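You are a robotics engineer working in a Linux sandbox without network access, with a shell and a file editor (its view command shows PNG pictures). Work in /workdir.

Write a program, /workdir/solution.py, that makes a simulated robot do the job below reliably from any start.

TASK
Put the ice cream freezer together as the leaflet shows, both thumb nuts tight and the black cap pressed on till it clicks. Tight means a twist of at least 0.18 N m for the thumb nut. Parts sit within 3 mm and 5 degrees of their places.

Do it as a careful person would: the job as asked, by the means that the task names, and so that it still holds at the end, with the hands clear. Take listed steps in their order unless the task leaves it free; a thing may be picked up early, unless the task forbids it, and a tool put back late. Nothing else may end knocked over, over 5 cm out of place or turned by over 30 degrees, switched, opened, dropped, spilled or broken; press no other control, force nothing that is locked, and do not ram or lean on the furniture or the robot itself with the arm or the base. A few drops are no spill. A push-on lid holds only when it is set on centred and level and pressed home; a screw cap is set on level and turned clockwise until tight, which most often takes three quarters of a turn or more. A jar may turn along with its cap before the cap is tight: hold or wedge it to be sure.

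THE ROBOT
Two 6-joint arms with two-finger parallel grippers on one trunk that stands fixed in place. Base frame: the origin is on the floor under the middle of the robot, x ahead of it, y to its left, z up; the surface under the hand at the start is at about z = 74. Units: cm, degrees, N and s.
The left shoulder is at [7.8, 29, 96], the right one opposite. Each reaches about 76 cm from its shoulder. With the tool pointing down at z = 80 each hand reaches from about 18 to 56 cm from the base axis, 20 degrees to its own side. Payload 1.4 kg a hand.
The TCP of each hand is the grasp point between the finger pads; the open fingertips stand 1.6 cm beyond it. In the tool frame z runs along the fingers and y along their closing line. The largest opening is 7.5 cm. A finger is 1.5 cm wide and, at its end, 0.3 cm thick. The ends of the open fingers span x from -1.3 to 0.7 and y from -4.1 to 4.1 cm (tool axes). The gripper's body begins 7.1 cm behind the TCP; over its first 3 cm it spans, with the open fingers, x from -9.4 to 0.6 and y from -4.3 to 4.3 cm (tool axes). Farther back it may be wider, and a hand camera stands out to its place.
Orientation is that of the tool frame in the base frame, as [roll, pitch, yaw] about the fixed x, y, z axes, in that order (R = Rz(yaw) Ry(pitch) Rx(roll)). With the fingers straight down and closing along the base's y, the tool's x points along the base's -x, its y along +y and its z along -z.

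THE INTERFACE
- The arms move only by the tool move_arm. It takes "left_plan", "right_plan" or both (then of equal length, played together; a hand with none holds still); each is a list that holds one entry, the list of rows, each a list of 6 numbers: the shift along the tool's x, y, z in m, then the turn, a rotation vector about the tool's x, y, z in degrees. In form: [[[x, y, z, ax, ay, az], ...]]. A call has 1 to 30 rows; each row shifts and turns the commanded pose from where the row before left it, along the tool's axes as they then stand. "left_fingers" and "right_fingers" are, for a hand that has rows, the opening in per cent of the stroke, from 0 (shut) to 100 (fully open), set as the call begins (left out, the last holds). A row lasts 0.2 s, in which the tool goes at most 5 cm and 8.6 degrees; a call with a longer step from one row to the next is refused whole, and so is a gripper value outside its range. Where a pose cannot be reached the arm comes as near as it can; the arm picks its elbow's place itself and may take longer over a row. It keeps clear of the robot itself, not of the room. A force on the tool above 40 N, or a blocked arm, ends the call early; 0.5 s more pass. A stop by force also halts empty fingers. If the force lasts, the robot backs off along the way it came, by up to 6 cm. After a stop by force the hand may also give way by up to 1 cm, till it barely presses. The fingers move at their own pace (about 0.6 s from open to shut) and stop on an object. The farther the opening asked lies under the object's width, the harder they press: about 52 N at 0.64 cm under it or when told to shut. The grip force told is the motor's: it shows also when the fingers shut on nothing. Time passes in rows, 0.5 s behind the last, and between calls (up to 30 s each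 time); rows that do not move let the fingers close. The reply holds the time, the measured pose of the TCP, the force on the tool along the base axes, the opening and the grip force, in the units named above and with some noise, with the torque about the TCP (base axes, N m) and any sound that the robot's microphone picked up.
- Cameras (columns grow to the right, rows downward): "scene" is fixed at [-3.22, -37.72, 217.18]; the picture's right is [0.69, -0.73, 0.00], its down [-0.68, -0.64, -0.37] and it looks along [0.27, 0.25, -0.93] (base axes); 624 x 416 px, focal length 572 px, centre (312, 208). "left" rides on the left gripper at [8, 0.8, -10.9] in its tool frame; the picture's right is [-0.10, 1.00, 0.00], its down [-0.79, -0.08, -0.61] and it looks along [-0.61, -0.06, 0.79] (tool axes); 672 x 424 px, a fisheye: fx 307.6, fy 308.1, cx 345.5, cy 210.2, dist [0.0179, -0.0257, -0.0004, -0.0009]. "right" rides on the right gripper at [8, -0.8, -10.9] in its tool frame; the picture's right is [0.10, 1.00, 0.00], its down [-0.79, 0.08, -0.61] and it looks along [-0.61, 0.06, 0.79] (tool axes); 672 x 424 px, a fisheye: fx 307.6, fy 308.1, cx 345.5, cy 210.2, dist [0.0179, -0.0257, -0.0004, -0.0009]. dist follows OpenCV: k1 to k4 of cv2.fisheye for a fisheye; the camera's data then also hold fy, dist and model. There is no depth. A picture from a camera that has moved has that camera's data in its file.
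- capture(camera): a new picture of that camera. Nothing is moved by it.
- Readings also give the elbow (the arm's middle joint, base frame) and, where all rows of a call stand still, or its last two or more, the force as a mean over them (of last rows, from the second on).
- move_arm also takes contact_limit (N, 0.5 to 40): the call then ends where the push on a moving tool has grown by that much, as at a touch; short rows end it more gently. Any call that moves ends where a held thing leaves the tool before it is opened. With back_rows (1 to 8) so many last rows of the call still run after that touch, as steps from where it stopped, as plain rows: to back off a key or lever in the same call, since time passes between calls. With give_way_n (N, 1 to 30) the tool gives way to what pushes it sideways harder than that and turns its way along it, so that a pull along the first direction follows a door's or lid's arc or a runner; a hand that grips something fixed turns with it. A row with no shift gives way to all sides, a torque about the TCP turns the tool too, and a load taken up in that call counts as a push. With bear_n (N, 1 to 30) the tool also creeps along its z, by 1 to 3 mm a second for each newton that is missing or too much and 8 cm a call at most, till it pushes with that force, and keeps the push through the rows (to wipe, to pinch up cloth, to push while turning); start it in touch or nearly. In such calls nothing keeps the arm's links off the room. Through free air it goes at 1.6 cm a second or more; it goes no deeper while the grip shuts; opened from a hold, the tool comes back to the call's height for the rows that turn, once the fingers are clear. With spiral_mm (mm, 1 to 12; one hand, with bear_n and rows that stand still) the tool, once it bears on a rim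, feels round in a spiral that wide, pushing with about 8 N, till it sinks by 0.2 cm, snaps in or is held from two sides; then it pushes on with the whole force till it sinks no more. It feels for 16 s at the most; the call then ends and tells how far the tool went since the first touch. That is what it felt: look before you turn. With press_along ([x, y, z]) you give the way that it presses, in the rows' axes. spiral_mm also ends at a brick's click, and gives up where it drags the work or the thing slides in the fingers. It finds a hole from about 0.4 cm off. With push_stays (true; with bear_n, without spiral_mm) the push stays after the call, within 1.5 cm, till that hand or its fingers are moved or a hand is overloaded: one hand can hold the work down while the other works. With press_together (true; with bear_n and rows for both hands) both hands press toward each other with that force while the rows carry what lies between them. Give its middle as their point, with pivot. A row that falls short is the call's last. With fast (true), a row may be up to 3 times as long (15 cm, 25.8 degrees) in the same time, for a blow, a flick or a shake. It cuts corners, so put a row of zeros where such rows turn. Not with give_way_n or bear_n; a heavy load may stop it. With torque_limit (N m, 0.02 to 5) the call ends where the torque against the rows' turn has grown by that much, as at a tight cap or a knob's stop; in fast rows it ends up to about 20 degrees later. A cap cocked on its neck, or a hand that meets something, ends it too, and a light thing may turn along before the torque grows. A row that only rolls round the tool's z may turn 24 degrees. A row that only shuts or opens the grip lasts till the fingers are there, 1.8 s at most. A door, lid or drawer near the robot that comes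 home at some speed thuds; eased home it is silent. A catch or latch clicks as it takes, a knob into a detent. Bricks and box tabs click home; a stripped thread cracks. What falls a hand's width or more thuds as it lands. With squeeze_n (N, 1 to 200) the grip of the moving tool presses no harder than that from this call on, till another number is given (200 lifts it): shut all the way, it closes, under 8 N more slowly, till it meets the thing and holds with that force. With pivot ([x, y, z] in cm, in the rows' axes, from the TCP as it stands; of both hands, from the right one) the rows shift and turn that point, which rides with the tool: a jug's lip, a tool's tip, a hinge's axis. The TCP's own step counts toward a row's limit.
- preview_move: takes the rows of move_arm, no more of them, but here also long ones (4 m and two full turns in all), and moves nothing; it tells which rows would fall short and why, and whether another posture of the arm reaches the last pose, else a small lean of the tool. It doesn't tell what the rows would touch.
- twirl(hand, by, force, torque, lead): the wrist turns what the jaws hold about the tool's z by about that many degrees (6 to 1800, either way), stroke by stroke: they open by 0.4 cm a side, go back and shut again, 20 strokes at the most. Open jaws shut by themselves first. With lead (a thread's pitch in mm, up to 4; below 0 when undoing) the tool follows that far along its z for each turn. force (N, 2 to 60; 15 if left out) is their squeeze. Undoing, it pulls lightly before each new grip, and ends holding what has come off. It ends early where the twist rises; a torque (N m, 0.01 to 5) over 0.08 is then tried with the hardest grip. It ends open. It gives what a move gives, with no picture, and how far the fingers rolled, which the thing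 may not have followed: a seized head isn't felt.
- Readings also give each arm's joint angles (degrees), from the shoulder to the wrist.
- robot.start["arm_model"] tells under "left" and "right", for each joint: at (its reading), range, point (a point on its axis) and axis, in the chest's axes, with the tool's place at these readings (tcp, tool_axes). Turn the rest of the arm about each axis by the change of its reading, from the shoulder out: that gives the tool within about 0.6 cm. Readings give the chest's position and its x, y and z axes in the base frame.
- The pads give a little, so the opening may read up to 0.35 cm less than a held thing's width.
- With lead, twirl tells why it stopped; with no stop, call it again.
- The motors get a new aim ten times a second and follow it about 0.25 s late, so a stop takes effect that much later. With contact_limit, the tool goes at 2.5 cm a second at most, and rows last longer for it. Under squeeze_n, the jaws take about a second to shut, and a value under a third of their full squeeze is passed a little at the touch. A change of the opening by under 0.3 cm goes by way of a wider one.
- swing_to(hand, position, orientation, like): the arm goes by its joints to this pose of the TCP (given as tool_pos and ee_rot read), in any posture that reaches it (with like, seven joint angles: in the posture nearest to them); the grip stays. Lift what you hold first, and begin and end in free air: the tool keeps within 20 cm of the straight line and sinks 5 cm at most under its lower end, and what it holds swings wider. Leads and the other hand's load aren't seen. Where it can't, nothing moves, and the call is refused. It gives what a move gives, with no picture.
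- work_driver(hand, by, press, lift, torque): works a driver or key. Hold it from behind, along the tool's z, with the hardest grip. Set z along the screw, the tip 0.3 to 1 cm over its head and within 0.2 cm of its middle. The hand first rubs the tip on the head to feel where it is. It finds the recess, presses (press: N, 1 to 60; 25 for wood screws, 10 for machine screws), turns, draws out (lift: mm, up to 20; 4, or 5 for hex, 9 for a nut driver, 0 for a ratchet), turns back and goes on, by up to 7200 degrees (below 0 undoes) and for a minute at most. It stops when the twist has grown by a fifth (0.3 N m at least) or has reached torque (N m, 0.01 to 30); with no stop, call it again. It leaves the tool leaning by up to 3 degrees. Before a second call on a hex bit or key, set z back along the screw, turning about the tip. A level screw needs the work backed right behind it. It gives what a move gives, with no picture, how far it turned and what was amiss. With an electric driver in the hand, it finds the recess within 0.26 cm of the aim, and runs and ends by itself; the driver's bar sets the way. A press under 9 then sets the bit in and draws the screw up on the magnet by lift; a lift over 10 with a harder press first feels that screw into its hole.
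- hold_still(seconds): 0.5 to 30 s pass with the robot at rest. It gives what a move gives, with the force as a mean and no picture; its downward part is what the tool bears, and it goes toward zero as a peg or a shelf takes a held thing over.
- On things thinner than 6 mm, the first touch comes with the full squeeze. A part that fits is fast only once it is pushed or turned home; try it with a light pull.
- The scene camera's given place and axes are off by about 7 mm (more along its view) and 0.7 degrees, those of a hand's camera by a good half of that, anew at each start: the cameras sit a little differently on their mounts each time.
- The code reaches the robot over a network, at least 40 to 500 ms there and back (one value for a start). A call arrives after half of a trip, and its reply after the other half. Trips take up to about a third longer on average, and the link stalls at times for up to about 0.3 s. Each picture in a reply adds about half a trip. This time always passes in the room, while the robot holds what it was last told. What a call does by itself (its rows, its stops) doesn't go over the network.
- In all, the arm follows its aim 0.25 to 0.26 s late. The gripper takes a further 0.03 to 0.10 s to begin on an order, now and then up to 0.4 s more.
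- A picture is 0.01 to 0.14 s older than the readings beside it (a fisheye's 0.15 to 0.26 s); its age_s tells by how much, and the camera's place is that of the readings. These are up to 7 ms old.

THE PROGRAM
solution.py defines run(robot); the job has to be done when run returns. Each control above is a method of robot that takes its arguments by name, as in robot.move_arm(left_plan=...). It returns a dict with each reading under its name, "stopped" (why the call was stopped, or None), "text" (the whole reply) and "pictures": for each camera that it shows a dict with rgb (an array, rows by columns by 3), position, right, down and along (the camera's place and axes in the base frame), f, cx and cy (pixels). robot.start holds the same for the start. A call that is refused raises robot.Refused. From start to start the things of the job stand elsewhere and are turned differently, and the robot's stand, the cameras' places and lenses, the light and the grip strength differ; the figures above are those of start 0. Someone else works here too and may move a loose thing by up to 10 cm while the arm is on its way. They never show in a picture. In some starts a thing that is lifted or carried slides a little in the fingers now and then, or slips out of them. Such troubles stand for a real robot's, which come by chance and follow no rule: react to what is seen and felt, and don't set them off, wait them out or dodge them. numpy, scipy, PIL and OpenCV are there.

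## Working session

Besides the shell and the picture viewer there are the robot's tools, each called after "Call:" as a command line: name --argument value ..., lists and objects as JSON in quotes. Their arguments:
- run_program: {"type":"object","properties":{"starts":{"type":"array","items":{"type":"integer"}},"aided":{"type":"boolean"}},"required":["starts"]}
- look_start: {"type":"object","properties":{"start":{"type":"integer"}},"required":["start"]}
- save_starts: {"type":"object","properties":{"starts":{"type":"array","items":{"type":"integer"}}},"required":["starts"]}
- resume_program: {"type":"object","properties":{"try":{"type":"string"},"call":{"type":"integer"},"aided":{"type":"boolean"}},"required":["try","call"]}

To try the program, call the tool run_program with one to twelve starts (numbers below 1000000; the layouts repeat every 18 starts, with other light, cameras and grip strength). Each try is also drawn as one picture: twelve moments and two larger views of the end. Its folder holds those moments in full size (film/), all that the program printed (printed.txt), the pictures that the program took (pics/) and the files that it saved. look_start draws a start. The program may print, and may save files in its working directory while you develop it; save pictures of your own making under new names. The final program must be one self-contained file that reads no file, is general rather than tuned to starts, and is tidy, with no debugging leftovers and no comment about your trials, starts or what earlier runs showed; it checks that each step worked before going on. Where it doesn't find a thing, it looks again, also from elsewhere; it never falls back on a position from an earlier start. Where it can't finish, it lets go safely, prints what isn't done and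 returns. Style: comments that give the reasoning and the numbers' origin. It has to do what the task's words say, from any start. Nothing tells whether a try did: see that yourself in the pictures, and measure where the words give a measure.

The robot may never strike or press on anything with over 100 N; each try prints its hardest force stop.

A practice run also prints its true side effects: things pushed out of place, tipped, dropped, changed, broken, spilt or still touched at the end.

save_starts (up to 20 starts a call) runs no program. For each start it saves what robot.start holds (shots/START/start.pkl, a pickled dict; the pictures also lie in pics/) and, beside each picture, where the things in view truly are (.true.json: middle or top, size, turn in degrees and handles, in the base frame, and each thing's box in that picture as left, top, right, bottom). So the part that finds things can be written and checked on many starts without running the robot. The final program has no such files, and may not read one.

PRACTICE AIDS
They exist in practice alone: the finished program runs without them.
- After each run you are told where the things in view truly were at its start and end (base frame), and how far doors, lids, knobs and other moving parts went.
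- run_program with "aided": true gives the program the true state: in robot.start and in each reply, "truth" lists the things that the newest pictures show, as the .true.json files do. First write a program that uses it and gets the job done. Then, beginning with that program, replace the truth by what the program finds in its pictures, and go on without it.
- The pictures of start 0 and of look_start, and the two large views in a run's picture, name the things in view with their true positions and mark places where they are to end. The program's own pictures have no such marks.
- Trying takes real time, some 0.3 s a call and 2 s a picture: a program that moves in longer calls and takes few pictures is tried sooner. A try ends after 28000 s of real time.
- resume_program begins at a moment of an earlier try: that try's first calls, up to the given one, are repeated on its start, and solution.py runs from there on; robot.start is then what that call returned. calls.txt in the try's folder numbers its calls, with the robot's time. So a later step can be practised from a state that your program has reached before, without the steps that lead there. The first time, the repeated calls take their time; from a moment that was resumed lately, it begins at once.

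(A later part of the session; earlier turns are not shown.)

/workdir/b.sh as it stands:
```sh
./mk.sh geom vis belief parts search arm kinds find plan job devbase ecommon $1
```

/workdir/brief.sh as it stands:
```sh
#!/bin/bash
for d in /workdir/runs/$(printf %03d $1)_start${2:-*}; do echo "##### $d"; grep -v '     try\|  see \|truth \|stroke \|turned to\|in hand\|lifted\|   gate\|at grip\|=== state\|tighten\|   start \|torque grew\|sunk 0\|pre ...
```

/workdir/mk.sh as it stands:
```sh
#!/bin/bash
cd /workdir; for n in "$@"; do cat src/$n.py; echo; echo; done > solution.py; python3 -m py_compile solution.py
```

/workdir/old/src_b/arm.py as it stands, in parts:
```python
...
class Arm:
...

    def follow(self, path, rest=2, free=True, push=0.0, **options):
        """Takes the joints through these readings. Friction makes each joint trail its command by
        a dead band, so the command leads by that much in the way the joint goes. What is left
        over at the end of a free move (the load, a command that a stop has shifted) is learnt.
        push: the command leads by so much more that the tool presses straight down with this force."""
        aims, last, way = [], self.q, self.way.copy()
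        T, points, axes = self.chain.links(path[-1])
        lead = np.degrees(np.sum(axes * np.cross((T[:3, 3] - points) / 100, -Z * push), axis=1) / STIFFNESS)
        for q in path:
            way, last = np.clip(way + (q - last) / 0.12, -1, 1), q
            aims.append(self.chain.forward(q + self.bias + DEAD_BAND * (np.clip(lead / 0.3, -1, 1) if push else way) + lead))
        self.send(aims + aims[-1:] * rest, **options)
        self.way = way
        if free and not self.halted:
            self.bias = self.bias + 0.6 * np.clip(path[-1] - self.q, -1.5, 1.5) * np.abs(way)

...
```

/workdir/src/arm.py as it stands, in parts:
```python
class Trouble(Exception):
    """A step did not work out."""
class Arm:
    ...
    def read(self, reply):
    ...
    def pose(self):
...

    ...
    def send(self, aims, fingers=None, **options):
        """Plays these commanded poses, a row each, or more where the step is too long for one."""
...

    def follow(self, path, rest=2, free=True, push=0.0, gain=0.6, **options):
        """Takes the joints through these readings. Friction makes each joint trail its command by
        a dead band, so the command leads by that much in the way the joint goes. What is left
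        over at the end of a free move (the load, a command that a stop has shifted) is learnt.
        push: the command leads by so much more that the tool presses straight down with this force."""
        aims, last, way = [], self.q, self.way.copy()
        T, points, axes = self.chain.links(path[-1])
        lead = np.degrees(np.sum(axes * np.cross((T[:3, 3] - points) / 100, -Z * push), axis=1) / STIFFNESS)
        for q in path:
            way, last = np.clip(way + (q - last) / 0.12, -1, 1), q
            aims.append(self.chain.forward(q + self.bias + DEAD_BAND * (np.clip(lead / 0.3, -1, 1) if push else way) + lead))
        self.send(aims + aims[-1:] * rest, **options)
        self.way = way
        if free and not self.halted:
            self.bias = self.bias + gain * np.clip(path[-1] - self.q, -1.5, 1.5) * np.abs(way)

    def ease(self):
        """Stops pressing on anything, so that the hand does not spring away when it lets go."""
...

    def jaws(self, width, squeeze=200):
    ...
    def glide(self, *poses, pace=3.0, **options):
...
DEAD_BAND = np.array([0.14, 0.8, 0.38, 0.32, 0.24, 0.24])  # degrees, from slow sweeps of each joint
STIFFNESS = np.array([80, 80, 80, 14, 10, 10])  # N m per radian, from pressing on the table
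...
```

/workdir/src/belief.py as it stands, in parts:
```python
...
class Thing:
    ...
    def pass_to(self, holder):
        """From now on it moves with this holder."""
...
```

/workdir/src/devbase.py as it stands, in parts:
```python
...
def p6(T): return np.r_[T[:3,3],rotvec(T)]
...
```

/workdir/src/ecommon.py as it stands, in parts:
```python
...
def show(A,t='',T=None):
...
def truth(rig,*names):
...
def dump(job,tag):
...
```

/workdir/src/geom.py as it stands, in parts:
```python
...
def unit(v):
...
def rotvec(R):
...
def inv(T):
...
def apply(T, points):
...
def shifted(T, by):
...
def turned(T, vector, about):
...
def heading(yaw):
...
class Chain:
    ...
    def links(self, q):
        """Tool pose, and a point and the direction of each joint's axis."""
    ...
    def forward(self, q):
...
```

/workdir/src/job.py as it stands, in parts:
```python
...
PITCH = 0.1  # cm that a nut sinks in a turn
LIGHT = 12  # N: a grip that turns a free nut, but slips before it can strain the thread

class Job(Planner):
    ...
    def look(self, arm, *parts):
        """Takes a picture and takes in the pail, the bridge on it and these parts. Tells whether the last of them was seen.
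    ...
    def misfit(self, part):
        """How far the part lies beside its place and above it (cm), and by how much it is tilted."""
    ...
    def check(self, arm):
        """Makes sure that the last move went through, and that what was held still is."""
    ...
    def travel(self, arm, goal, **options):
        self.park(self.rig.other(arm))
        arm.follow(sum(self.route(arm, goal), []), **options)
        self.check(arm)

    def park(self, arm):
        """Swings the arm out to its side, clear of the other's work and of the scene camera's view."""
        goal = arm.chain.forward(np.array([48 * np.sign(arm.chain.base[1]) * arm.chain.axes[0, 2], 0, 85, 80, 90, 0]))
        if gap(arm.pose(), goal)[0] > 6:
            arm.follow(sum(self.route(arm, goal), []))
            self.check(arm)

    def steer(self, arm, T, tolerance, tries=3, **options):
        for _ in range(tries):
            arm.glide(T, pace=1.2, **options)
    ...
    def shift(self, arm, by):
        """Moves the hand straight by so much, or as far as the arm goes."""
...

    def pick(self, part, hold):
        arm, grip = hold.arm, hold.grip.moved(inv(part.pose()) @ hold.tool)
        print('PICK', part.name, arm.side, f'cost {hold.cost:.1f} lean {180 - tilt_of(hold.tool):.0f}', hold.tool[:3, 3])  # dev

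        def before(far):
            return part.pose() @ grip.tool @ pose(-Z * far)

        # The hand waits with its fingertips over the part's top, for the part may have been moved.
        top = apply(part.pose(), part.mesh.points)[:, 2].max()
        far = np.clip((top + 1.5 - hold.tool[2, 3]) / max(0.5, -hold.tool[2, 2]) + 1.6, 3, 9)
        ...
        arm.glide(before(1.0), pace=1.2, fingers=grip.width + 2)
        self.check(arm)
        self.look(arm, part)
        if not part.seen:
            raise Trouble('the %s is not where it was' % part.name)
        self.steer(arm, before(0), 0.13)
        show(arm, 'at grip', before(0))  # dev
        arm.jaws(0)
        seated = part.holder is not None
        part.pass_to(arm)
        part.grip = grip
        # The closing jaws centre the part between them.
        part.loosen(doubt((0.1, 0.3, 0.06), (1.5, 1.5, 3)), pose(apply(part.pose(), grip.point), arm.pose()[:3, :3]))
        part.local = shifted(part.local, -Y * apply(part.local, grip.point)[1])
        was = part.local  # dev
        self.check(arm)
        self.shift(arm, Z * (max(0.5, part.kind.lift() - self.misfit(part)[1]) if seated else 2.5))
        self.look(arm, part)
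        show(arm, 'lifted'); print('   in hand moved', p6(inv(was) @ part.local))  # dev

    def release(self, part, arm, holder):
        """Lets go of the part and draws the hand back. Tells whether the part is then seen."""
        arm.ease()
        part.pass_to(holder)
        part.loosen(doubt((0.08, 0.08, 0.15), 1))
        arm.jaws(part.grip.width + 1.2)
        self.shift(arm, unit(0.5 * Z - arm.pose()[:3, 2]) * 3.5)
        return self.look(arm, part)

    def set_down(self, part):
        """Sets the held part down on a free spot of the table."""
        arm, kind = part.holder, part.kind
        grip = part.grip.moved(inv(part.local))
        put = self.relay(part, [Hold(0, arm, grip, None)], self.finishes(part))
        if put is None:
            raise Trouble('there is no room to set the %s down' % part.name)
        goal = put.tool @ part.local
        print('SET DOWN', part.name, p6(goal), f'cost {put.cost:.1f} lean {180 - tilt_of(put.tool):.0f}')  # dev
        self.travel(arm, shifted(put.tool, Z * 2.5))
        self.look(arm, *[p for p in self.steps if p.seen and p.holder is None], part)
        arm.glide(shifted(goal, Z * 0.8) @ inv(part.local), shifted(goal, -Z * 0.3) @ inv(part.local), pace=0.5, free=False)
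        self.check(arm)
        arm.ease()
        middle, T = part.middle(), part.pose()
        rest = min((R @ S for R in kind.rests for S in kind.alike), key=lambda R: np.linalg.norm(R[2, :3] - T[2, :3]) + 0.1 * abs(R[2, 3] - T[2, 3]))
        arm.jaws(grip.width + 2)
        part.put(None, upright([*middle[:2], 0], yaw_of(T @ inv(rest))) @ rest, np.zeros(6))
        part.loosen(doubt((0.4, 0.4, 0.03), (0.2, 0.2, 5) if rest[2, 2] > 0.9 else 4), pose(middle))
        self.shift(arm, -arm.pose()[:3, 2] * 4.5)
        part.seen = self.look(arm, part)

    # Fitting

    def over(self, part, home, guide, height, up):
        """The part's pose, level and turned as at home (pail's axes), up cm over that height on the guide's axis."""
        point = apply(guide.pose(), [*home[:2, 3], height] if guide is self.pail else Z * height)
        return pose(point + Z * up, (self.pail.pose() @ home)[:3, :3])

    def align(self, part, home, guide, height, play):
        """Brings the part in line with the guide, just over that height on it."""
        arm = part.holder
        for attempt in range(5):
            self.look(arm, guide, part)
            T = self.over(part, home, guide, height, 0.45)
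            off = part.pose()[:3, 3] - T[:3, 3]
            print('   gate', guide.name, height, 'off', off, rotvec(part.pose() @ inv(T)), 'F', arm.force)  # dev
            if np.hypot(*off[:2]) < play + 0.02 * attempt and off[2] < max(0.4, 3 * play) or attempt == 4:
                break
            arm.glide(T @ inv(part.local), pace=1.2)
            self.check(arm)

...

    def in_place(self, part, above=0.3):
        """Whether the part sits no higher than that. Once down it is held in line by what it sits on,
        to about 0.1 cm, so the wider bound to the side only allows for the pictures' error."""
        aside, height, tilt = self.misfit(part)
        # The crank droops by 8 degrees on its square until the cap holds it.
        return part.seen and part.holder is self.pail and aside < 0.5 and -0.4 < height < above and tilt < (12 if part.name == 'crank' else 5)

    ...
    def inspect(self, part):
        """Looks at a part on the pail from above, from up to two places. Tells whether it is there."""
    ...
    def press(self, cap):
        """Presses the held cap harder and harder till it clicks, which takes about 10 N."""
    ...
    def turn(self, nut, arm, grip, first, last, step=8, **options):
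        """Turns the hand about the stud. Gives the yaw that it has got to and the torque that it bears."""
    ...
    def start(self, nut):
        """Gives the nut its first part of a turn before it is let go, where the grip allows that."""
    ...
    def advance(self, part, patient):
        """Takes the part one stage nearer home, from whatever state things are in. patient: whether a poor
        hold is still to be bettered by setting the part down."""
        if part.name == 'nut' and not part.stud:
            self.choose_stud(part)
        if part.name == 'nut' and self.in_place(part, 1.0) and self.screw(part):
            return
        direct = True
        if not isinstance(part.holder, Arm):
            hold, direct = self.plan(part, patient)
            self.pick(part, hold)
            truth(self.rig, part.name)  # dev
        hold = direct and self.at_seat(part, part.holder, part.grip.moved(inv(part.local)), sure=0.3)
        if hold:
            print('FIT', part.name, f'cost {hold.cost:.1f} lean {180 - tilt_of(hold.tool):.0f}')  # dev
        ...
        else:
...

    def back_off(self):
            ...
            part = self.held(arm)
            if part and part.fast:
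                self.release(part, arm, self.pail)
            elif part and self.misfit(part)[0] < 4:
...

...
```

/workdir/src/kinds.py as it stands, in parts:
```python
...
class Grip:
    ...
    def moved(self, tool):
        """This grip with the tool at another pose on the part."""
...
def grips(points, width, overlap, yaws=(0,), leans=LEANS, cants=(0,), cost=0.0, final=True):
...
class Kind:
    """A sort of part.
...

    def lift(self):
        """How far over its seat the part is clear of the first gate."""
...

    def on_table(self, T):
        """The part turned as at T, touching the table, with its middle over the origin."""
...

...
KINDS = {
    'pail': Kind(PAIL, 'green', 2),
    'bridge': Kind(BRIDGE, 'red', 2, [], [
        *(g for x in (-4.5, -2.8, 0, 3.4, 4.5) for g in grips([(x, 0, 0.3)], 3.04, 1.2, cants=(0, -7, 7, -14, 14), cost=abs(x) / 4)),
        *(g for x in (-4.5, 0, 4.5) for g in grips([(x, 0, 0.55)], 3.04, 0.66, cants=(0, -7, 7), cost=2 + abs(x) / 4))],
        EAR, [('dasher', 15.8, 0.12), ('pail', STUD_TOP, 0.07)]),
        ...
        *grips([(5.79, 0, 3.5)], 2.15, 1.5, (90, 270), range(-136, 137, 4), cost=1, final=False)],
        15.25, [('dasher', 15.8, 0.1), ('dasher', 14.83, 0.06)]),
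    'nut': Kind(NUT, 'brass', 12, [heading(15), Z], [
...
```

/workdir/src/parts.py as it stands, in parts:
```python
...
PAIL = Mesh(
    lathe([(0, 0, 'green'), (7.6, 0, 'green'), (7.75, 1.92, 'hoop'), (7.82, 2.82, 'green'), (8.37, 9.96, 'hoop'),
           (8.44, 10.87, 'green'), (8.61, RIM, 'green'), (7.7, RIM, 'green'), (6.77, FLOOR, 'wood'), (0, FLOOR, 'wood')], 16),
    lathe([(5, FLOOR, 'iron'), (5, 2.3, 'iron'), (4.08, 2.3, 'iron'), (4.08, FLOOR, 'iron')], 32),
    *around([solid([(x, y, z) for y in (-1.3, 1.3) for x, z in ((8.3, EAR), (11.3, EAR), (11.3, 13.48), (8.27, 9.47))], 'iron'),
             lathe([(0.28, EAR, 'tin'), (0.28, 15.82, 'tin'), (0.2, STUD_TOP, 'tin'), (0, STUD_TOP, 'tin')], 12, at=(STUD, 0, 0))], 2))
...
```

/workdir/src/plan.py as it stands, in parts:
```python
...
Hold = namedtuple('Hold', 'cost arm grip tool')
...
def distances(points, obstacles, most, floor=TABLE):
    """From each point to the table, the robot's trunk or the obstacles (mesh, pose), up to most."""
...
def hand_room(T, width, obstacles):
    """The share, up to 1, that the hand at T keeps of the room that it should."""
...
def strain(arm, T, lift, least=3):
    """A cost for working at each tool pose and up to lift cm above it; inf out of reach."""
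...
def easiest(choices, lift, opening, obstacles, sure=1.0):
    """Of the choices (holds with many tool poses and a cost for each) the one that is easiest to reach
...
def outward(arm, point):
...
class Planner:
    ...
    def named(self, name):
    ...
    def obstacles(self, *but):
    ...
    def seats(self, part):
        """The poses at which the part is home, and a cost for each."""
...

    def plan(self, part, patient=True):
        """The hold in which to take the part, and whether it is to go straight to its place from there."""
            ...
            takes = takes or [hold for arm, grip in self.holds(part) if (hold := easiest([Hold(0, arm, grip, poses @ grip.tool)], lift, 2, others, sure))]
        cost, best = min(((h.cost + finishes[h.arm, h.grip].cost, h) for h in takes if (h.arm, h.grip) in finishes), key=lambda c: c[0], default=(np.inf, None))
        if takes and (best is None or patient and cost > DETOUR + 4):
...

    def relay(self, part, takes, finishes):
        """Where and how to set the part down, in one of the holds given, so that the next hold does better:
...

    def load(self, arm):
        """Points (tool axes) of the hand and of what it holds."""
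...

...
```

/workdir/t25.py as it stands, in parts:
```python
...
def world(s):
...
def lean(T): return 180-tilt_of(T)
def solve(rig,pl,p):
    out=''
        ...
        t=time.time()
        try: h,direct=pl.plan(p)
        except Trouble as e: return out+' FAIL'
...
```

```bash
cd /workdir && cp -r src old/src_c && python3 - <<'E'
import re
def sub(f,a,b,n=1):
    s=open(f).read();assert s.count(a)>=1,(f,a);open(f,'w').write(s.replace(a,b,n))
def between(f,a,b,new):
    s=open(f).read();i=s.index(a);j=s.index(b,i);open(f,'w').write(s[:i]+new+s[j:])
A='src/arm.py'
sub(A,"def follow(self, path, rest=2, free=True, push=0.0, gain=0.6, **options):","def follow(self, path, rest=2, free=True, push=0.0, **options):")
between(A,"        aims, last, way = [], self.q, self.way.copy()\n","        self.send(aims + aims[-1:]",
"""        T, points, axes = self.chain.links(path[-1])
        lead = np.degrees(np.sum(axes * np.cross((T[:3, 3] - points) / 100, -Z * push), axis=1) / STIFFNESS)
        aims, last, way = [], self.q - lead, self.way.copy()
        for q in path:
            way, last = np.clip(way + (q - last) / 0.12, -1, 1), q
            aims.append(self.chain.forward(q + self.bias + DEAD_BAND * way + lead))
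""")
sub(A,"self.bias + gain * np.clip","self.bias + 0.6 * np.clip")

K='src/kinds.py'
between(K,"    def lift(self):","    def on_table",'''    def level(self, gate):
        """How far over its seat the part meets the gate."""
        return KINDS[gate[0]].seat + gate[1] - self.seat

    def lift(self):
        """How far over its seat the part is clear of everything."""
        return self.level(self.gates[0]) + 1.0

''')
sub(K,"15.25, [('dasher', 15.8, 0.1), ('dasher', 14.83, 0.06)]),","15.25, [('dasher', 15.8, 0.08)]),")
sub(K,"    'pail': Kind(PAIL, 'green', 2),","""    'pail': Kind(PAIL, 'green', 2, [], [
        g for a in np.arange(33.75, 150, 22.5) for g in grips([heading(a) * 7.95 + Z * 12.1], 0.9, 1.8, (a - 90, a + 90), range(-48, 49, 8), final=False)]),""")

P='src/plan.py'
between(P,"    def plan(self, part, patient=True):","        cost, best = min(",'''    def takes(self, part, sure=1.0):
        """All holds in which the part can be taken from where it is."""
        poses, others = part.pose() @ part.kind.alike, self.obstacles(part)
        lift = 4 if part.holder is None else max(4, part.kind.lift())
        return [hold for arm, grip in self.holds(part) if (hold := easiest([Hold(0, arm, grip, poses @ grip.tool)], lift, 2, others, sure))]

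    def plan(self, part, patient):
        """The hold in which to take the part, and whether it is to go straight to its place from there."""
        finishes, takes = self.finishes(part), self.takes(part) or self.takes(part, 0.4)
''')
sub(P,"    def load(self, arm):",'''    def way_for(self, part, far):
        """A slide of the pail by so far that lets a hand get at the part, and the hold for it; or None.
        It goes sideways or toward the robot, as the leaflet stands behind."""
        pail, best = self.named('pail'), (np.inf, None)
        here, holds = pail.local, self.takes(pail)
        loose = self.obstacles(pail, *(p for p in self.rig.parts if p.holder is pail))
        for by in (heading(way) * far for way in range(90, 271, 30)):
            clear = all(distances(apply(shifted(here, by * t), pail.mesh.cloud), loose, 2, floor=0).min() > 1.5 for t in (0.3, 0.65, 1))
            if clear and (here[:3, 3] + by)[0] > 35:  # nearer than that the arms are cramped over it
                pail.local = shifted(here, by)
                cost = min((hold.cost for hold in self.takes(part)), default=np.inf)
                for hold in holds if cost < np.inf else ():
                    T = shifted(hold.tool, by)
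                    # Pulled or pushed in line with its middle, the pail does not turn.
                    total = cost + hold.cost + strain(hold.arm, T, 4) + 2 * abs(unit(by) @ np.cross(Z, hold.tool[:3, 1]))
                    if total < best[0] and hand_room(T, 3, loose) > 0.7:
                        best = total, (by, hold)
                pail.local = here
        return best[1]

    def load(self, arm):''')

J='src/job.py'
sub(J,"    def pick(self, part, hold):\n","    def grasp(self, part, hold):\n")
sub(J,"""        seated = part.holder is not None
        part.pass_to(arm)""","""        part.pass_to(arm)""")
between(J,"        was = part.local  # dev\n","    def release(",'''        self.check(arm)

    def pick(self, part, hold):
        arm, seated = hold.arm, part.holder is not None
        self.grasp(part, hold)
        was = part.local  # dev
        self.shift(arm, Z * (max(0.5, part.kind.lift() - self.misfit(part)[1]) if seated else 2.5))
        self.look(arm, part)
        show(arm, 'lifted'); print('   in hand moved', p6(inv(was) @ part.local))  # dev

''')
sub(J,"""        arm, kind = part.holder, part.kind
        grip = part.grip.moved(inv(part.local))
        put = self.relay(part, [Hold(0, arm, grip, None)], self.finishes(part))""","""        arm = part.holder
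        put = self.relay(part, [Hold(0, arm, part.grip.moved(inv(part.local)), None)], self.finishes(part))""")
sub(J,"""        self.check(arm)
        arm.ease()
        middle, T = part.middle(), part.pose()
""","""        self.check(arm)
        self.leave(part)

    def leave(self, part):
        \"\"\"Lets go of a part that touches the table, where it falls into the nearest of its rests.\"\"\"
        arm, kind = part.holder, part.kind
        arm.ease()
        middle, T = part.middle(), part.pose()
""")
sub(J,"        arm.jaws(grip.width + 2)\n        part.put(None","        arm.jaws(part.grip.width + 2)\n        part.put(None")
between(J,"    # Fitting\n","    def in_place(",'''    def make_way(self, part):
        """Slides the pail aside where the part lies close behind it, no farther than need be."""
        for far in () if self.takes(part) else (4,) if self.takes(part, 0.4) else (4, 8, 12):
            if way := self.way_for(part, far):
                by, hold = way
                print('MAKE WAY', by)  # dev
                self.grasp(self.pail, hold)
                aim = goal = shifted(hold.arm.pose(), by)
                for _ in range(4):  # the soft arm stays behind by the pail's friction, so it is led on
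                    hold.arm.glide(shifted(aim, Z * 0.3), pace=0.6, free=False)
                    self.check(hold.arm)
                    lag = (goal - hold.arm.pose())[:3, 3] * [1, 1, 0]
                    show(hold.arm, 'slid', goal); truth(self.rig, 'pail')  # dev
                    aim = shifted(aim, lag)
                    if lag @ unit(by) < 0.6:
                        break
                return self.leave(self.pail)

    # Fitting

    def over(self, part, home, gate, up):
        """The part's pose, level and turned as at home (pail's axes), in line with the gate and up cm over it."""
        guide = self.named(gate[0])
        point = apply(guide.pose(), [*home[:2, 3], gate[1]] if guide is self.pail else Z * gate[1])
        return pose(point + Z * up, (self.pail.pose() @ home)[:3, :3])

    def align(self, part, home, gate, aside):
        """Brings the part in line with the gate, just over it."""
        arm, play = part.holder, gate[2]
        for attempt in range(5):
            self.look(arm, self.named(gate[0]), part)
            T = shifted(self.over(part, home, gate, HOVER), aside)
            off = part.pose()[:3, 3] - T[:3, 3]
            print('   gate', *gate[:2], 'off', off, rotvec(part.pose() @ inv(T)), 'F', arm.force)  # dev
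            if np.hypot(*off[:2]) < play + 0.02 * attempt and off[2] < max(0.4, 3 * play) or attempt == 4:
                break
            arm.glide(T @ inv(part.local), pace=1.2)
            self.check(arm)

    def descend(self, arm, T):
        """Goes down to T in short stretches, and no farther where the hand stays behind: the arm is soft,
        so that a centimetre of command beyond a touch presses with some 5 N."""
        while True:
            drop = arm.pose()[2, 3] - T[2, 3]
            goal = shifted(T, Z * max(0, drop - 1.4))
            arm.glide(goal, pace=0.5, free=False)
            self.check(arm)
            if drop <= 1.4 or arm.pose()[2, 3] - goal[2, 3] > 0.8:
                return

    def wiggle(self, part, T):
        """Moves the part to and fro across T in all directions, under a light push, till it has been over
        the hole. The crank is also rocked, to find the square."""
        arm, rock = part.holder, Z * 5 * (part.name == 'crank')
        T = shifted(T, Z * (part.pose()[2, 3] - T[2, 3]))
        arm.glide(*(turned(shifted(T, heading(180 * t) * 0.45 * np.sin(8 * np.pi * t)), rock * np.sin(6 * np.pi * t), T[:3, 3]) @ inv(part.local)
                    for t in np.linspace(0, 1, 49)[1:]), push=3, free=False)
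        self.check(arm)

    def sink(self, part, home, gate, aside, depth, within):
        """Lets the part down through the gate, aiming at that depth over its seat. Tells whether it came to
        lie within so much of the seat. It is wiggled only once something guides it, lest it slide off."""
        arm, kind = part.holder, part.kind
        for wiggled in (False, True):
            if wiggled:
                self.wiggle(part, self.over(part, home, gate, 0))
            self.descend(arm, shifted(self.over(part, home, gate, depth - kind.level(gate)), aside * (not wiggled)) @ inv(part.local))
            self.look(arm, part)
            beside, height, _ = self.misfit(part)
            print('   sunk', int(wiggled), np.array(self.misfit(part)), 'F', arm.force); truth(self.rig, part.name)  # dev
            if height < within or height > kind.level(kind.gates[0]) - 0.3:
                break
        return height < within and (beside < 0.6 or within > 1)

    def lower(self, part, home):
        """Takes the part through its gates to its seat, and tells whether it got there. The pictures may be
        off by as much as a gate has play, so after a catch it is dipped anew, a little to one side or another."""
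        kind = part.kind
        within = {'nut': 0.72, 'cap': 0.5}.get(part.name, 0.2)  # a nut's thread takes 0.6 cm up, the cap's catch 0.3 cm
        stops = [(kind.level(gate) + HOVER, kind.level(gate) + HOVER + 0.6) for gate in kind.gates[1:]] + [(within - 0.6, within)]
        for attempt in range(7):
            aside = heading(outward(part.holder, part.middle()) + 43 + 137 * attempt) * 0.16 * (attempt > 0)
            for gate, stop in zip(kind.gates, stops):
                if attempt and gate is not kind.gates[-1] and self.misfit(part)[1] < stop[1]:
                    continue
                self.align(part, home, gate, aside)
                if not self.sink(part, home, gate, aside, *stop):
                    break
            else:
                return True
        return False

    def fit(self, part, hold):
        """Takes the held part to its place and lets go. The cap is pressed on first, and a nut started."""
        arm, kind = hold.arm, part.kind
        home = inv(self.pail.pose()) @ hold.tool @ part.local
        self.travel(arm, shifted(hold.tool, Z * kind.lift()))
        self.rig.heard = ''
        dump(self, part.name + '_over')  # dev
        if not self.lower(part, home) and (self.misfit(part)[1] > kind.lift() - 1.3 or self.misfit(part)[0] > 0.6):  # let go, it would fall
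            raise Trouble('the %s does not go on' % part.name)
        if part.name == 'cap':
            self.press(part)
        if part.name == 'nut':
            self.start(part)
        part.seen = self.release(part, arm, self.pail) or self.inspect(part)
        print('   released', part.name, np.array(self.misfit(part)), part.seen, part.fast); truth(self.rig, part.name)  # dev

''')
sub(J,"LIGHT = 12","HOVER = 0.45  # cm over a gate: twice what the hand may be off in height\nLIGHT = 12")
sub(J,"""        if not isinstance(part.holder, Arm):
            hold, direct""","""        if part.holder is None:
            self.make_way(part)
        if not isinstance(part.holder, Arm):
            hold, direct""")
E
sed -i 's/pl.plan(p)/pl.plan(p,True)/' t25.py
cat > t35.py <<'E'
from t25 import *
rig,pl=world(1);pail=pl.named('pail')
for p in rig.parts[1:5]: p.put(pail,inv(pail.pose())@pl.seats(p)[0][1],np.zeros(6))
nut=[p for p in rig.parts if p.name=='nut' and p.pose()[0,3]>60][0]
print(len(pl.holds(pail)),len(pl.takes(pail)),len(pl.takes(nut)),len(pl.takes(nut,0.4)))
for far in (4,8,12):
    t=time.time();w=pl.way_for(nut,far)
    print(far,w and (w[0],w[1].arm.side,w[1].cost,w[1].tool[:3,3],lean(w[1].tool)),time.time()-t)
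E
python3 t35.py
```

```text
216 65 0 1
4 (array([-3.46,  2.  ,  0.  ]), 'left', np.float64(0.3377745421466226), array([43.6 , 21.15, 86.8 ]), np.float64(0.0)) 1.0119948387145996
8 (array([-6.93, -4.  ,  0.  ]), 'left', np.float64(0.18798972251560803), array([41.89, 13.08, 86.8 ]), np.float64(1.478779324770585e-06)) 0.9039547443389893
12 (array([-10.39,  -6.  ,   0.  ]), 'left', np.float64(0.18798972251560803), array([41.89, 13.08, 86.8 ]), np.float64(1.478779324770585e-06)) 0.9002909660339355
```

```bash
cd /workdir && python3 - <<'E'
f='src/job.py';s=open(f).read()
a="""            if part and part.fast:
"""
b="""            if part is self.pail:
                self.leave(part)
            elif part and part.fast:
"""
assert a in s;open(f,'w').write(s.replace(a,b))
E
./b.sh m1 && cp solution.py old/sol_026.py
```

```text
(no output)
```

Call:
run_program --starts '[1,3,6,8,9,11]' --aided true

```text
start 1: the program ran to its end; ended at 1080 s after 499 calls; force stops 0; side effects: none; picture: runs/026_start1/film.png
truly, at the start (base frame, cm): freezer pail middle [49.4, 15.7, 81.9], turned -102.0 degrees; cream canister middle [43.2, 38.7, 79.6], turned 37.0 degrees; dasher middle [47.9, 55.4, 81.9], turned 158.0 degrees; canister lid middle [30.7, 39.0, 75.2], turned -178.0 degrees; bridge middle [56.9, -14.3, 75.7], turned -109.0 degrees; crank middle [42.9, -13.3, 76.5], turned -180.0 degrees; thumb nut middle [65.7, 12.3, 74.7], turned 66.0 degrees; thumb nut middle [35.4, -2.5, 74.7], turned 1.0 degrees; crank cap middle [35.2, -9.0, 74.9], turned -79.0 degrees; bridge rest middle [56.9, -14.3, 74.6], turned -109.0 degrees
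truly, at the end (base frame, cm): freezer pail middle [47.9, 17.8, 81.9], turned -104.0 degrees; cream canister middle [47.8, 17.7, 80.8], turned 5.0 degrees; canister lid middle [47.9, 17.7, 87.0], turned 145.0 degrees; bridge middle [47.9, 17.8, 88.8], turned -104.0 degrees; crank middle [44.9, 18.5, 91.6], turned 165.0 degrees; thumb nut middle [45.4, 8.2, 89.8], turned 55.0 degrees; thumb nut middle [50.3, 27.4, 89.8], turned -43.0 degrees; crank cap middle [47.8, 17.7, 91.5], turned -43.0 degrees

start 3: the program ran to its end; ended at 949 s after 470 calls; force stops 0; side effects: none; picture: runs/026_start3/film.png
truly, at the start (base frame, cm): freezer pail middle [43.9, 1.1, 81.9], turned -94.0 degrees; cream canister middle [56.1, 28.6, 79.6], turned -137.0 degrees; dasher middle [23.8, 7.9, 81.9], turned -62.0 degrees; canister lid middle [38.4, 35.2, 75.2], turned -92.0 degrees; bridge middle [35.6, -30.2, 75.7], turned -111.0 degrees; crank middle [24.2, -8.9, 76.5], turned -97.0 degrees; thumb nut middle [54.6, -28.7, 74.7], turned -109.0 degrees; thumb nut middle [30.9, -7.7, 74.7], turned 133.0 degrees; crank cap middle [23.5, -24.9, 74.9], turned -177.0 degrees; bridge rest middle [35.6, -30.2, 74.6], turned -111.0 degrees
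truly, at the end (base frame, cm): freezer pail middle [43.9, 1.0, 81.9], turned -94.0 degrees; cream canister middle [43.8, 1.0, 80.8], turned -164.0 degrees; canister lid middle [43.9, 1.1, 87.0], turned -147.0 degrees; bridge middle [43.9, 1.1, 88.8], turned -94.0 degrees; crank middle [47.0, 0.9, 91.6], turned -4.0 degrees; thumb nut middle [43.2, -8.8, 89.8], turned -60.0 degrees; thumb nut middle [44.6, 10.9, 89.8], turned 53.0 degrees; crank cap middle [44.0, 1.1, 91.4], turned -131.0 degrees; bridge rest middle [35.6, -30.2, 74.6], turned -111.0 degrees

start 6: the program ran to its end; ended at 1072 s after 478 calls; force stops 0; side effects: none; picture: runs/026_start6/film.png
truly, at the start (base frame, cm): freezer pail middle [40.7, 18.0, 81.9], turned -86.0 degrees; cream canister middle [45.6, 38.3, 79.6], turned -39.0 degrees; dasher middle [57.1, 16.8, 81.9], turned 116.0 degrees; canister lid middle [29.3, 43.4, 75.2], turned 89.0 degrees; bridge middle [54.7, -17.1, 75.7], turned -91.0 degrees; crank middle [33.3, 0.8, 76.5], turned -3.0 degrees; thumb nut middle [36.8, -7.8, 74.7], turned 104.0 degrees; thumb nut middle [24.8, -25.8, 74.7], turned -34.0 degrees; crank cap middle [27.3, 13.6, 74.9], turned 55.0 degrees; bridge rest middle [54.7, -17.1, 74.6], turned -91.0 degrees
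truly, at the end (base frame, cm): freezer pail middle [40.7, 18.0, 81.9], turned -86.0 degrees; cream canister middle [40.8, 18.1, 80.8], turned -76.0 degrees; canister lid middle [40.8, 18.1, 87.0], turned 56.0 degrees; bridge middle [40.7, 18.0, 88.8], turned -86.0 degrees; crank middle [43.8, 18.3, 91.6], turned 4.0 degrees; thumb nut middle [41.3, 8.2, 89.8], turned 11.0 degrees; thumb nut middle [40.0, 27.9, 89.8], turned -27.0 degrees; crank cap middle [40.7, 18.0, 91.4], turned -154.0 degrees

start 8: the program ran to its end; ended at 1658 s after 813 calls; force stops 2, the hardest at 41 N; side effects: none; picture: runs/026_start8/film.png
truly, at the start (base frame, cm): freezer pail middle [53.6, 18.9, 81.9], turned 135.0 degrees; cream canister middle [54.3, 52.6, 79.6], turned 144.0 degrees; dasher middle [31.6, 33.9, 81.9], turned 99.0 degrees; canister lid middle [32.2, 52.2, 75.2], turned 20.0 degrees; bridge middle [55.8, -14.5, 75.7], turned -80.0 degrees; crank middle [30.1, 12.4, 76.5], turned -65.0 degrees; thumb nut middle [35.9, 2.9, 74.7], turned -105.0 degrees; thumb nut middle [46.5, 0.4, 74.7], turned 112.0 degrees; crank cap middle [37.3, -1.5, 74.9], turned 176.0 degrees
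truly, at the end (base frame, cm): freezer pail middle [53.9, 19.0, 81.9], turned 134.0 degrees; cream canister middle [53.8, 19.0, 80.8], turned 113.0 degrees; dasher middle [53.8, 19.1, 83.5], turned 47.0 degrees; canister lid middle [53.9, 19.0, 87.0], turned -39.0 degrees; bridge middle [53.9, 19.1, 88.8], turned -46.0 degrees; crank middle [56.1, 21.3, 91.5], turned 47.0 degrees; thumb nut middle [60.7, 11.8, 89.8], turned -144.0 degrees; thumb nut middle [47.0, 26.1, 89.8], turned 41.0 degrees; crank cap middle [41.4, 32.2, 74.9], turned -84.0 degrees; leaflet middle [83.3, 27.5, 87.3], turned -85.0 degrees

start 9: the program ran to its end; ended at 956 s after 461 calls; force stops 0; side effects: none; picture: runs/026_start9/film.png
truly, at the start (base frame, cm): freezer pail middle [39.3, 22.2, 81.9], turned -179.0 degrees; cream canister middle [62.8, 15.3, 79.6], turned -173.0 degrees; dasher middle [26.4, 40.7, 81.9], turned -100.0 degrees; canister lid middle [57.3, 56.1, 75.2], turned 0.0 degrees; bridge middle [51.6, -12.4, 75.7], turned -102.0 degrees; crank middle [36.0, -5.0, 76.5], turned 161.0 degrees; thumb nut middle [34.8, 9.5, 74.7], turned -165.0 degrees; thumb nut middle [40.5, 4.0, 74.7], turned 165.0 degrees; crank cap middle [56.0, 2.9, 74.9], turned -41.0 degrees; bridge rest middle [51.6, -12.4, 74.6], turned -102.0 degrees
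truly, at the end (base frame, cm): freezer pail middle [39.3, 22.2, 81.9], turned -180.0 degrees; cream canister middle [39.4, 22.2, 80.8], turned 179.0 degrees; canister lid middle [39.4, 22.1, 87.0], turned -39.0 degrees; bridge middle [39.4, 22.2, 88.8], turned 0.0 degrees; crank middle [39.4, 25.1, 91.7], turned 90.0 degrees; thumb nut middle [29.4, 22.1, 89.8], turned 153.0 degrees; thumb nut middle [49.2, 22.3, 89.8], turned 109.0 degrees; crank cap middle [39.4, 22.1, 91.4], turned -34.0 degrees

start 11: the program ran to its end; ended at 1352 s after 912 calls; force stops 0; side effects: none; picture: runs/026_start11/film.png
truly, at the start (base frame, cm): freezer pail middle [44.1, 21.6, 81.9], turned 78.0 degrees; cream canister middle [69.1, 21.7, 79.6], turned -163.0 degrees; dasher middle [44.4, 45.9, 81.9], turned -25.0 degrees; canister lid middle [57.6, 47.5, 75.2], turned 124.0 degrees; bridge middle [55.8, -8.6, 75.7], turned -90.0 degrees; crank middle [45.8, 2.6, 76.5], turned -12.0 degrees; thumb nut middle [36.6, -14.8, 74.7], turned -136.0 degrees; thumb nut middle [69.5, 11.7, 74.7], turned -113.0 degrees; crank cap middle [46.8, -5.3, 74.9], turned -154.0 degrees
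truly, at the end (base frame, cm): freezer pail middle [44.1, 21.6, 81.9], turned 78.0 degrees; cream canister middle [44.2, 21.6, 80.8], turned -160.0 degrees; canister lid middle [44.2, 21.7, 87.0], turned 99.0 degrees; bridge middle [44.2, 21.7, 88.8], turned -102.0 degrees; crank middle [47.2, 21.2, 91.6], turned -12.0 degrees; thumb nut middle [42.0, 12.0, 89.8], turned 159.0 degrees; thumb nut middle [46.2, 31.3, 89.8], turned -168.0 degrees; crank cap middle [44.3, 21.8, 91.4], turned -131.0 degrees
```

```bash
cd /workdir; ./brief.sh 26 | cut -c1-260
```

```text
##### /workdir/runs/026_start1
  survey 0 missing []
PICK canister left cost 0.3 lean 16 | FIT canister cost 0.2 lean 16  | rel[0.06-0.010.19] | 
PICK dasher left cost 0.8 lean 24 | FIT dasher cost 0.4 lean 24  | rel[0.09-0.0.31] | 
PICK lid left cost 0.3 lean 16 | FIT lid cost 0.1 lean 16  | rel[0.10.031.24]True | 
PICK bridge right cost 5.0 lean 40 | the bridge left the fingers
   # 104 move_arm stopped in row 1 (right hand): the held thing left the tool; the commanded pose is now the measured one {'stopped in row 1 (right hand)': 'the held thin
  survey 0 missing []
PICK bridge right cost 4.8 lean 40 | FIT bridge cost 2.7 lean 40  | rel[0.070.010.38]True | 
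PICK nut left cost 1.2 lean 12 | FIT nut cost 1.1 lean 12  | rel[0.040.60.07]True | 
SCREW left 24 190.0 340.0   | MAKE WAY [-2.    3.46  0.  ]
PICK pail left cost 0.3 lean 0 | slid left # 281 true [42.88 21.97 86.71] err [ 1.59 -2.81 -0.02] [-3.64 -3.51 -1.05] F [ 9.8 -9.5 -1.8] [ 0.46  0.53 -0.12] w 0.87 56.0
slid left # 282 true [41.77 24.11 86.68] err [ 0.48 -0.67 -0.05] [-6.13 -4.77 -1.65] F [ 9.8 -9.8 -4.4] [ 0.19  0.26 -0.2 ] w 0.87 55.9
slid left # 283 true [41.3  24.9  86.68] err [ 0.01  0.13 -0.05] [-5.76 -4.68 -1.88] F [ 8.4 -9.6 -5. ] [ 0.17  0.27 -0.26] w 0.87 55.9
PICK nut left cost 10.6 lean 48 | FIT nut cost 2.8 lean 48  | rel[0.060.610.39]True | 
SCREW left 24 160.0 320.0   | PICK crank left cost 3.3 lean 40 | FIT crank cost 1.6 lean 41  | rel[0.27-0.091.78] | 
PICK cap left cost 0.1 lean 8 | FIT cap cost 0.0 lean 8  |    press 12 [ 0.1  -0.15  0.22] F [-0.1  0.3 13.1] snap
rel[0.110.10.13]True | 
DONE [('canister', True), ('dasher', True), ('lid', True), ('bridge', True), ('nut', np.True_), ('nut', np.True_), ('crank', True), ('cap', True)]
##### /workdir/runs/026_start11
  survey 0 missing ['lid']
  survey 1 missing []
PICK canister left cost 2.4 lean 44 | FIT canister cost 1.1 lean 44  | rel[0.150.0.07]True | 
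PICK dasher left cost 0.4 lean 8 | FIT dasher cost 0.1 lean 8  | rel[0.19-0.010.22] | 
PICK lid left cost 0.4 lean 16 | FIT lid cost 0.1 lean 16  | rel[0.110.010.06]True | 
PICK bridge right cost 6.3 lean 48 | FIT bridge cost 2.4 lean 48  |    sunk 1 [0.05 0.39 0.69] F [2.1 1.1 1.1]
   sunk 1 [0.14 0.06 0.23] F [ 4.5  5.3 -1.8]
rel[0.130.020.34]True | 
PICK nut left cost 1.6 lean 20 | FIT nut cost 1.3 lean 20  | rel[0.040.620.22]True | 
SCREW left 0 155.0 325.0   | PICK nut left cost 3.8 lean 44 | FIT nut cost 2.6 lean 44  |    route short by -0.3763190298755337
rel[0.040.610.68]True | 
SCREW left 0 185.0 355.0   | PICK crank left cost 0.1 lean 0 | FIT crank cost 3.8 lean 0  | the crank does not go on
FIT crank cost 6.3 lean 1  | the crank does not go on
FIT crank cost 3.6 lean 0  | the crank does not go on
FIT crank cost 5.5 lean 0  | the crank does not go on
FIT crank cost 5.2 lean 0  | the crank does not go on
FIT crank cost 6.1 lean 0  | the crank does not go on
FIT crank cost 6.4 lean 0  | the crank does not go on
FIT crank cost 6.6 lean 0  |    sunk 1 [0.2  0.09 0.54] F [ 6.9 -1.5  3.2]
rel[0.190.146.99]True | 
PICK cap left cost 0.4 lean 16 | FIT cap cost 0.2 lean 15  |    press 12 [ 0.23 -0.14  1.44] F [-4.4 -0.1 12. ] snap
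rel[0.180.170.95]True | 
DONE [('canister', True), ('dasher', True), ('lid', True), ('bridge', True), ('nut', np.True_), ('nut', np.True_), ('crank', True), ('cap', True)]
##### /workdir/runs/026_start3
  survey 0 missing ['bridge']
  survey 1 missing ['bridge']
  survey 2 missing []
PICK canister left cost 0.5 lean 20 | FIT canister cost 1.0 lean 20  | rel[0.10.0.17]True | 
PICK dasher right cost 0.7 lean 24 | FIT dasher cost 0.3 lean 24  | rel[0.090.010.02]True | 
PICK lid left cost 0.7 lean 24 | FIT lid cost 0.3 lean 25  | rel[0.090.030.12]True | 
PICK bridge right cost 2.0 lean 24 | FIT bridge cost 0.8 lean 24  | rel[0.050.080.09]True | 
PICK nut right cost 1.0 lean 8 | FIT nut cost 1.0 lean 8  | rel[0.010.560.37]True | 
SCREW right 8 200.0 370.0   | PICK nut left cost 1.3 lean 12 | FIT nut cost 1.1 lean 12  | rel[0.080.690.17]True | 
SCREW left 24 160.0 310.0   | PICK crank left cost 1.2 lean 24 | FIT crank cost 0.8 lean 24  |    sunk 1 [0.12 0.08 0.61] F [ 6.1 -4.5  2.5]
rel[0.130.217.87]True | 
PICK cap left cost 0.9 lean 28 |    route short by -0.29460594389084105
   route short by -0.2945613683438808
the cap is not where it was
  survey 0 missing ['cap']
   route short by -0.33184034612145763
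  survey 1 missing []
PICK cap left cost 0.4 lean 16 | FIT cap cost 0.2 lean 17  | rel[0.010.140.98]True | 
DONE [('canister', True), ('dasher', True), ('lid', True), ('bridge', True), ('nut', np.True_), ('nut', np.True_), ('crank', True), ('cap', True)]
##### /workdir/runs/026_start6
  survey 0 missing []
PICK canister left cost 0.1 lean 8 | FIT canister cost 0.0 lean 8  | rel[0.090.030.12]True | 
PICK dasher left cost 0.6 lean 20 | FIT dasher cost 0.3 lean 20  | rel[0.310.020.04]True | 
PICK lid left cost 0.0 lean 0 | FIT lid cost 0.0 lean 0  | rel[0.250.060.15]True | 
PICK bridge right cost 5.2 lean 40 | FIT bridge cost 2.4 lean 40  |    sunk 1 [0.19 0.96 1.34] F [5.7 5.2 2.3]
   sunk 1 [0.17 0.97 1.1 ] F [5.4 4.2 1.9]
   sunk 1 [0.17 0.96 0.91] F [5.8 4.1 3.1]
   sunk 1 [0.18 0.95 1.05] F [4.4 2.4 6.5]
   sunk 1 [0.18 0.95 1.11] F [6.5 3.2 5.1]
   sunk 1 [0.17 0.95 1.08] F [6.3 5.2 3.4]
rel[0.080.040.23]True | 
PICK nut left cost 1.0 lean 8 | FIT nut cost 1.0 lean 8  | rel[0.040.590.33]True | 
SCREW left 8 135.0 305.0   | PICK nut left cost 2.5 lean 28 | FIT nut cost 1.6 lean 28  | rel[0.110.70.14]True | 
SCREW left 0 165.0 335.0   | PICK crank left cost 7.3 lean 16 | FIT crank cost 0.9 lean 16  | rel[0.030.258.02]True | 
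PICK cap left cost 1.8 lean 8 | FIT cap cost 0.9 lean 8  |    press 12 [ 0.17 -0.16  0.48] F [ 4.8  0.1 14.9] snap
rel[0.060.110.42]True | 
DONE [('canister', True), ('dasher', True), ('lid', True), ('bridge', True), ('nut', np.True_), ('nut', np.True_), ('crank', True), ('cap', True)]
##### /workdir/runs/026_start8
  survey 0 missing []
PICK canister left cost 0.5 lean 20 | FIT canister cost 0.3 lean 19  | rel[0.07-0.010.24] | 
PICK dasher left cost 0.8 lean 24 | FIT dasher cost 0.4 lean 24  | rel[0.15-0.040.1 | 
PICK lid left cost 0.4 lean 16 | FIT lid cost 0.4 lean 16  | rel[0.13-0.020.19] | 
PICK bridge left cost 6.0 lean 48 |    route short by -0.460392481374825
   route short by -0.4635597040120236
FIT bridge cost 3.2 lean 48  | rel[0.090.050.18]True | 
PICK nut left cost 1.2 lean 8 | FIT nut cost 1.0 lean 8  | rel[0.040.590.16]True | 
SCREW left 8 300.0 470.0   |    # 249 move_arm stopped in row 15 (left hand): the held thing left the tool; the commanded pose is now the measured one {'stopped in row 15 (left hand)': 'the held thin
   # 260 move_arm stopped in row 6 (left hand): the held thing left the tool; the commanded pose is now the measured one {'stopped in row 6 (left hand)': 'the held thing 
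PICK nut left cost 2.8 lean 36 | FIT nut cost 2.0 lean 35  | rel[0.040.630.87]True | 
SCREW left 48 320.0 420.0   | PICK crank left cost 1.6 lean 24 | FIT crank cost 1.0 lean 24  |    sunk 1 [0.27 1.33 1.19] F [ 7.4 -2.9  5.6]
the crank does not go on
FIT crank cost 1.0 lean 24  | the crank does not go on
FIT crank cost 1.1 lean 24  |    sunk 1 [0.17 0.11 0.2 ] F [-0.1 -0.5  0.5]
rel[0.110.187.07]True | 
PICK cap left cost 0.3 lean 16 | the cap is not where it was
  survey 0 missing ['cap']
  survey 1 missing []
PICK cap left cost 0.4 lean 16 | FIT cap cost 0.4 lean 16  | the cap does not go on
FIT cap cost 0.2 lean 18  | a pose lies beyond the left arm
SET DOWN cap [32.87 30.   74.13  4.09  7.31 59.95] cost 2.1 lean 2
   route short by -0.36252078904162643
   # 805 move_arm stopped in row 13 (left hand): the force on the tool passed its limit at 40 N (the readings are from after the stop); the commanded pose is now the meas
   # 806 move_arm None {'stops so far': '1, the hardest at 40 N'}
the left arm was stopped: stopped in row 13 (left hand): the force on the tool passed its limit at 40 N (the readings are from after the stop); the commanded pose is now 
SET DOWN cap [37.95 29.97 74.07  1.05  4.32 89.97] cost 1.3 lean 6
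   # 807 move_arm None {'stops so far': '1, the hardest at 40 N'}
   # 809 move_arm None {'stops so far': '1, the hardest at 40 N'}
   # 810 move_arm None {'stops so far': '1, the hardest at 40 N'}
   # 811 move_arm stopped in row 1 (left hand): the force on the tool passed its limit at 41 N (the readings are from after the stop); the commanded pose is now the measu
   # 812 move_arm None {'stops so far': '2, the hardest at 41 N'}
PICK cap left cost 0.7 lean 20 | no clear way for the left hand
PICK cap left cost 0.7 lean 20 | no clear way for the left hand
PICK cap left cost 0.7 lean 20 | no clear way for the left hand
PICK cap left cost 0.7 lean 20 | no clear way for the left hand
PICK cap left cost 0.7 lean 20 | no clear way for the left hand
PICK cap left cost 0.7 lean 20 | no clear way for the left hand
PICK cap left cost 0.7 lean 20 | no clear way for the left hand
PICK cap left cost 0.7 lean 20 | no clear way for the left hand
PICK cap left cost 0.7 lean 20 | no clear way for the left hand
no clear way for the left hand
DONE [('canister', True), ('dasher', True), ('lid', True), ('bridge', True), ('nut', np.True_), ('nut', np.True_), ('crank', True), ('cap', False)]
##### /workdir/runs/026_start9
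  survey 0 missing ['lid']
  survey 1 missing []
PICK canister left cost 1.8 lean 36 | FIT canister cost 0.7 lean 36  | rel[0.140.010.02]True | 
PICK dasher left cost 0.5 lean 16 | FIT dasher cost 0.2 lean 16  | rel[0.08-0.020.19] | 
PICK lid left cost 1.2 lean 32 | FIT lid cost 0.6 lean 32  | rel[0.240.071.7] | 
PICK bridge left cost 12.4 lean 42 | FIT bridge cost 10.1 lean 42  | rel[0.170.010.38]True | 
PICK nut right cost 3.2 lean 40 | FIT nut cost 2.3 lean 40  | rel[0.030.610.39]True | 
SCREW left 0 245.0 415.0   | PICK nut left cost 1.3 lean 12 | FIT nut cost 1.2 lean 12  | rel[0.020.60.27]True | 
SCREW left 32 260.0 410.0   | PICK crank left cost 1.7 lean 8 | FIT crank cost 1.5 lean 8  | rel[0.050.277.51]True | 
PICK cap left cost 0.9 lean 28 | FIT cap cost 0.4 lean 28  | rel[0.140.070.71]True | 
DONE [('canister', True), ('dasher', True), ('lid', True), ('bridge', True), ('nut', np.True_), ('nut', np.True_), ('crank', True), ('cap', True)]
```

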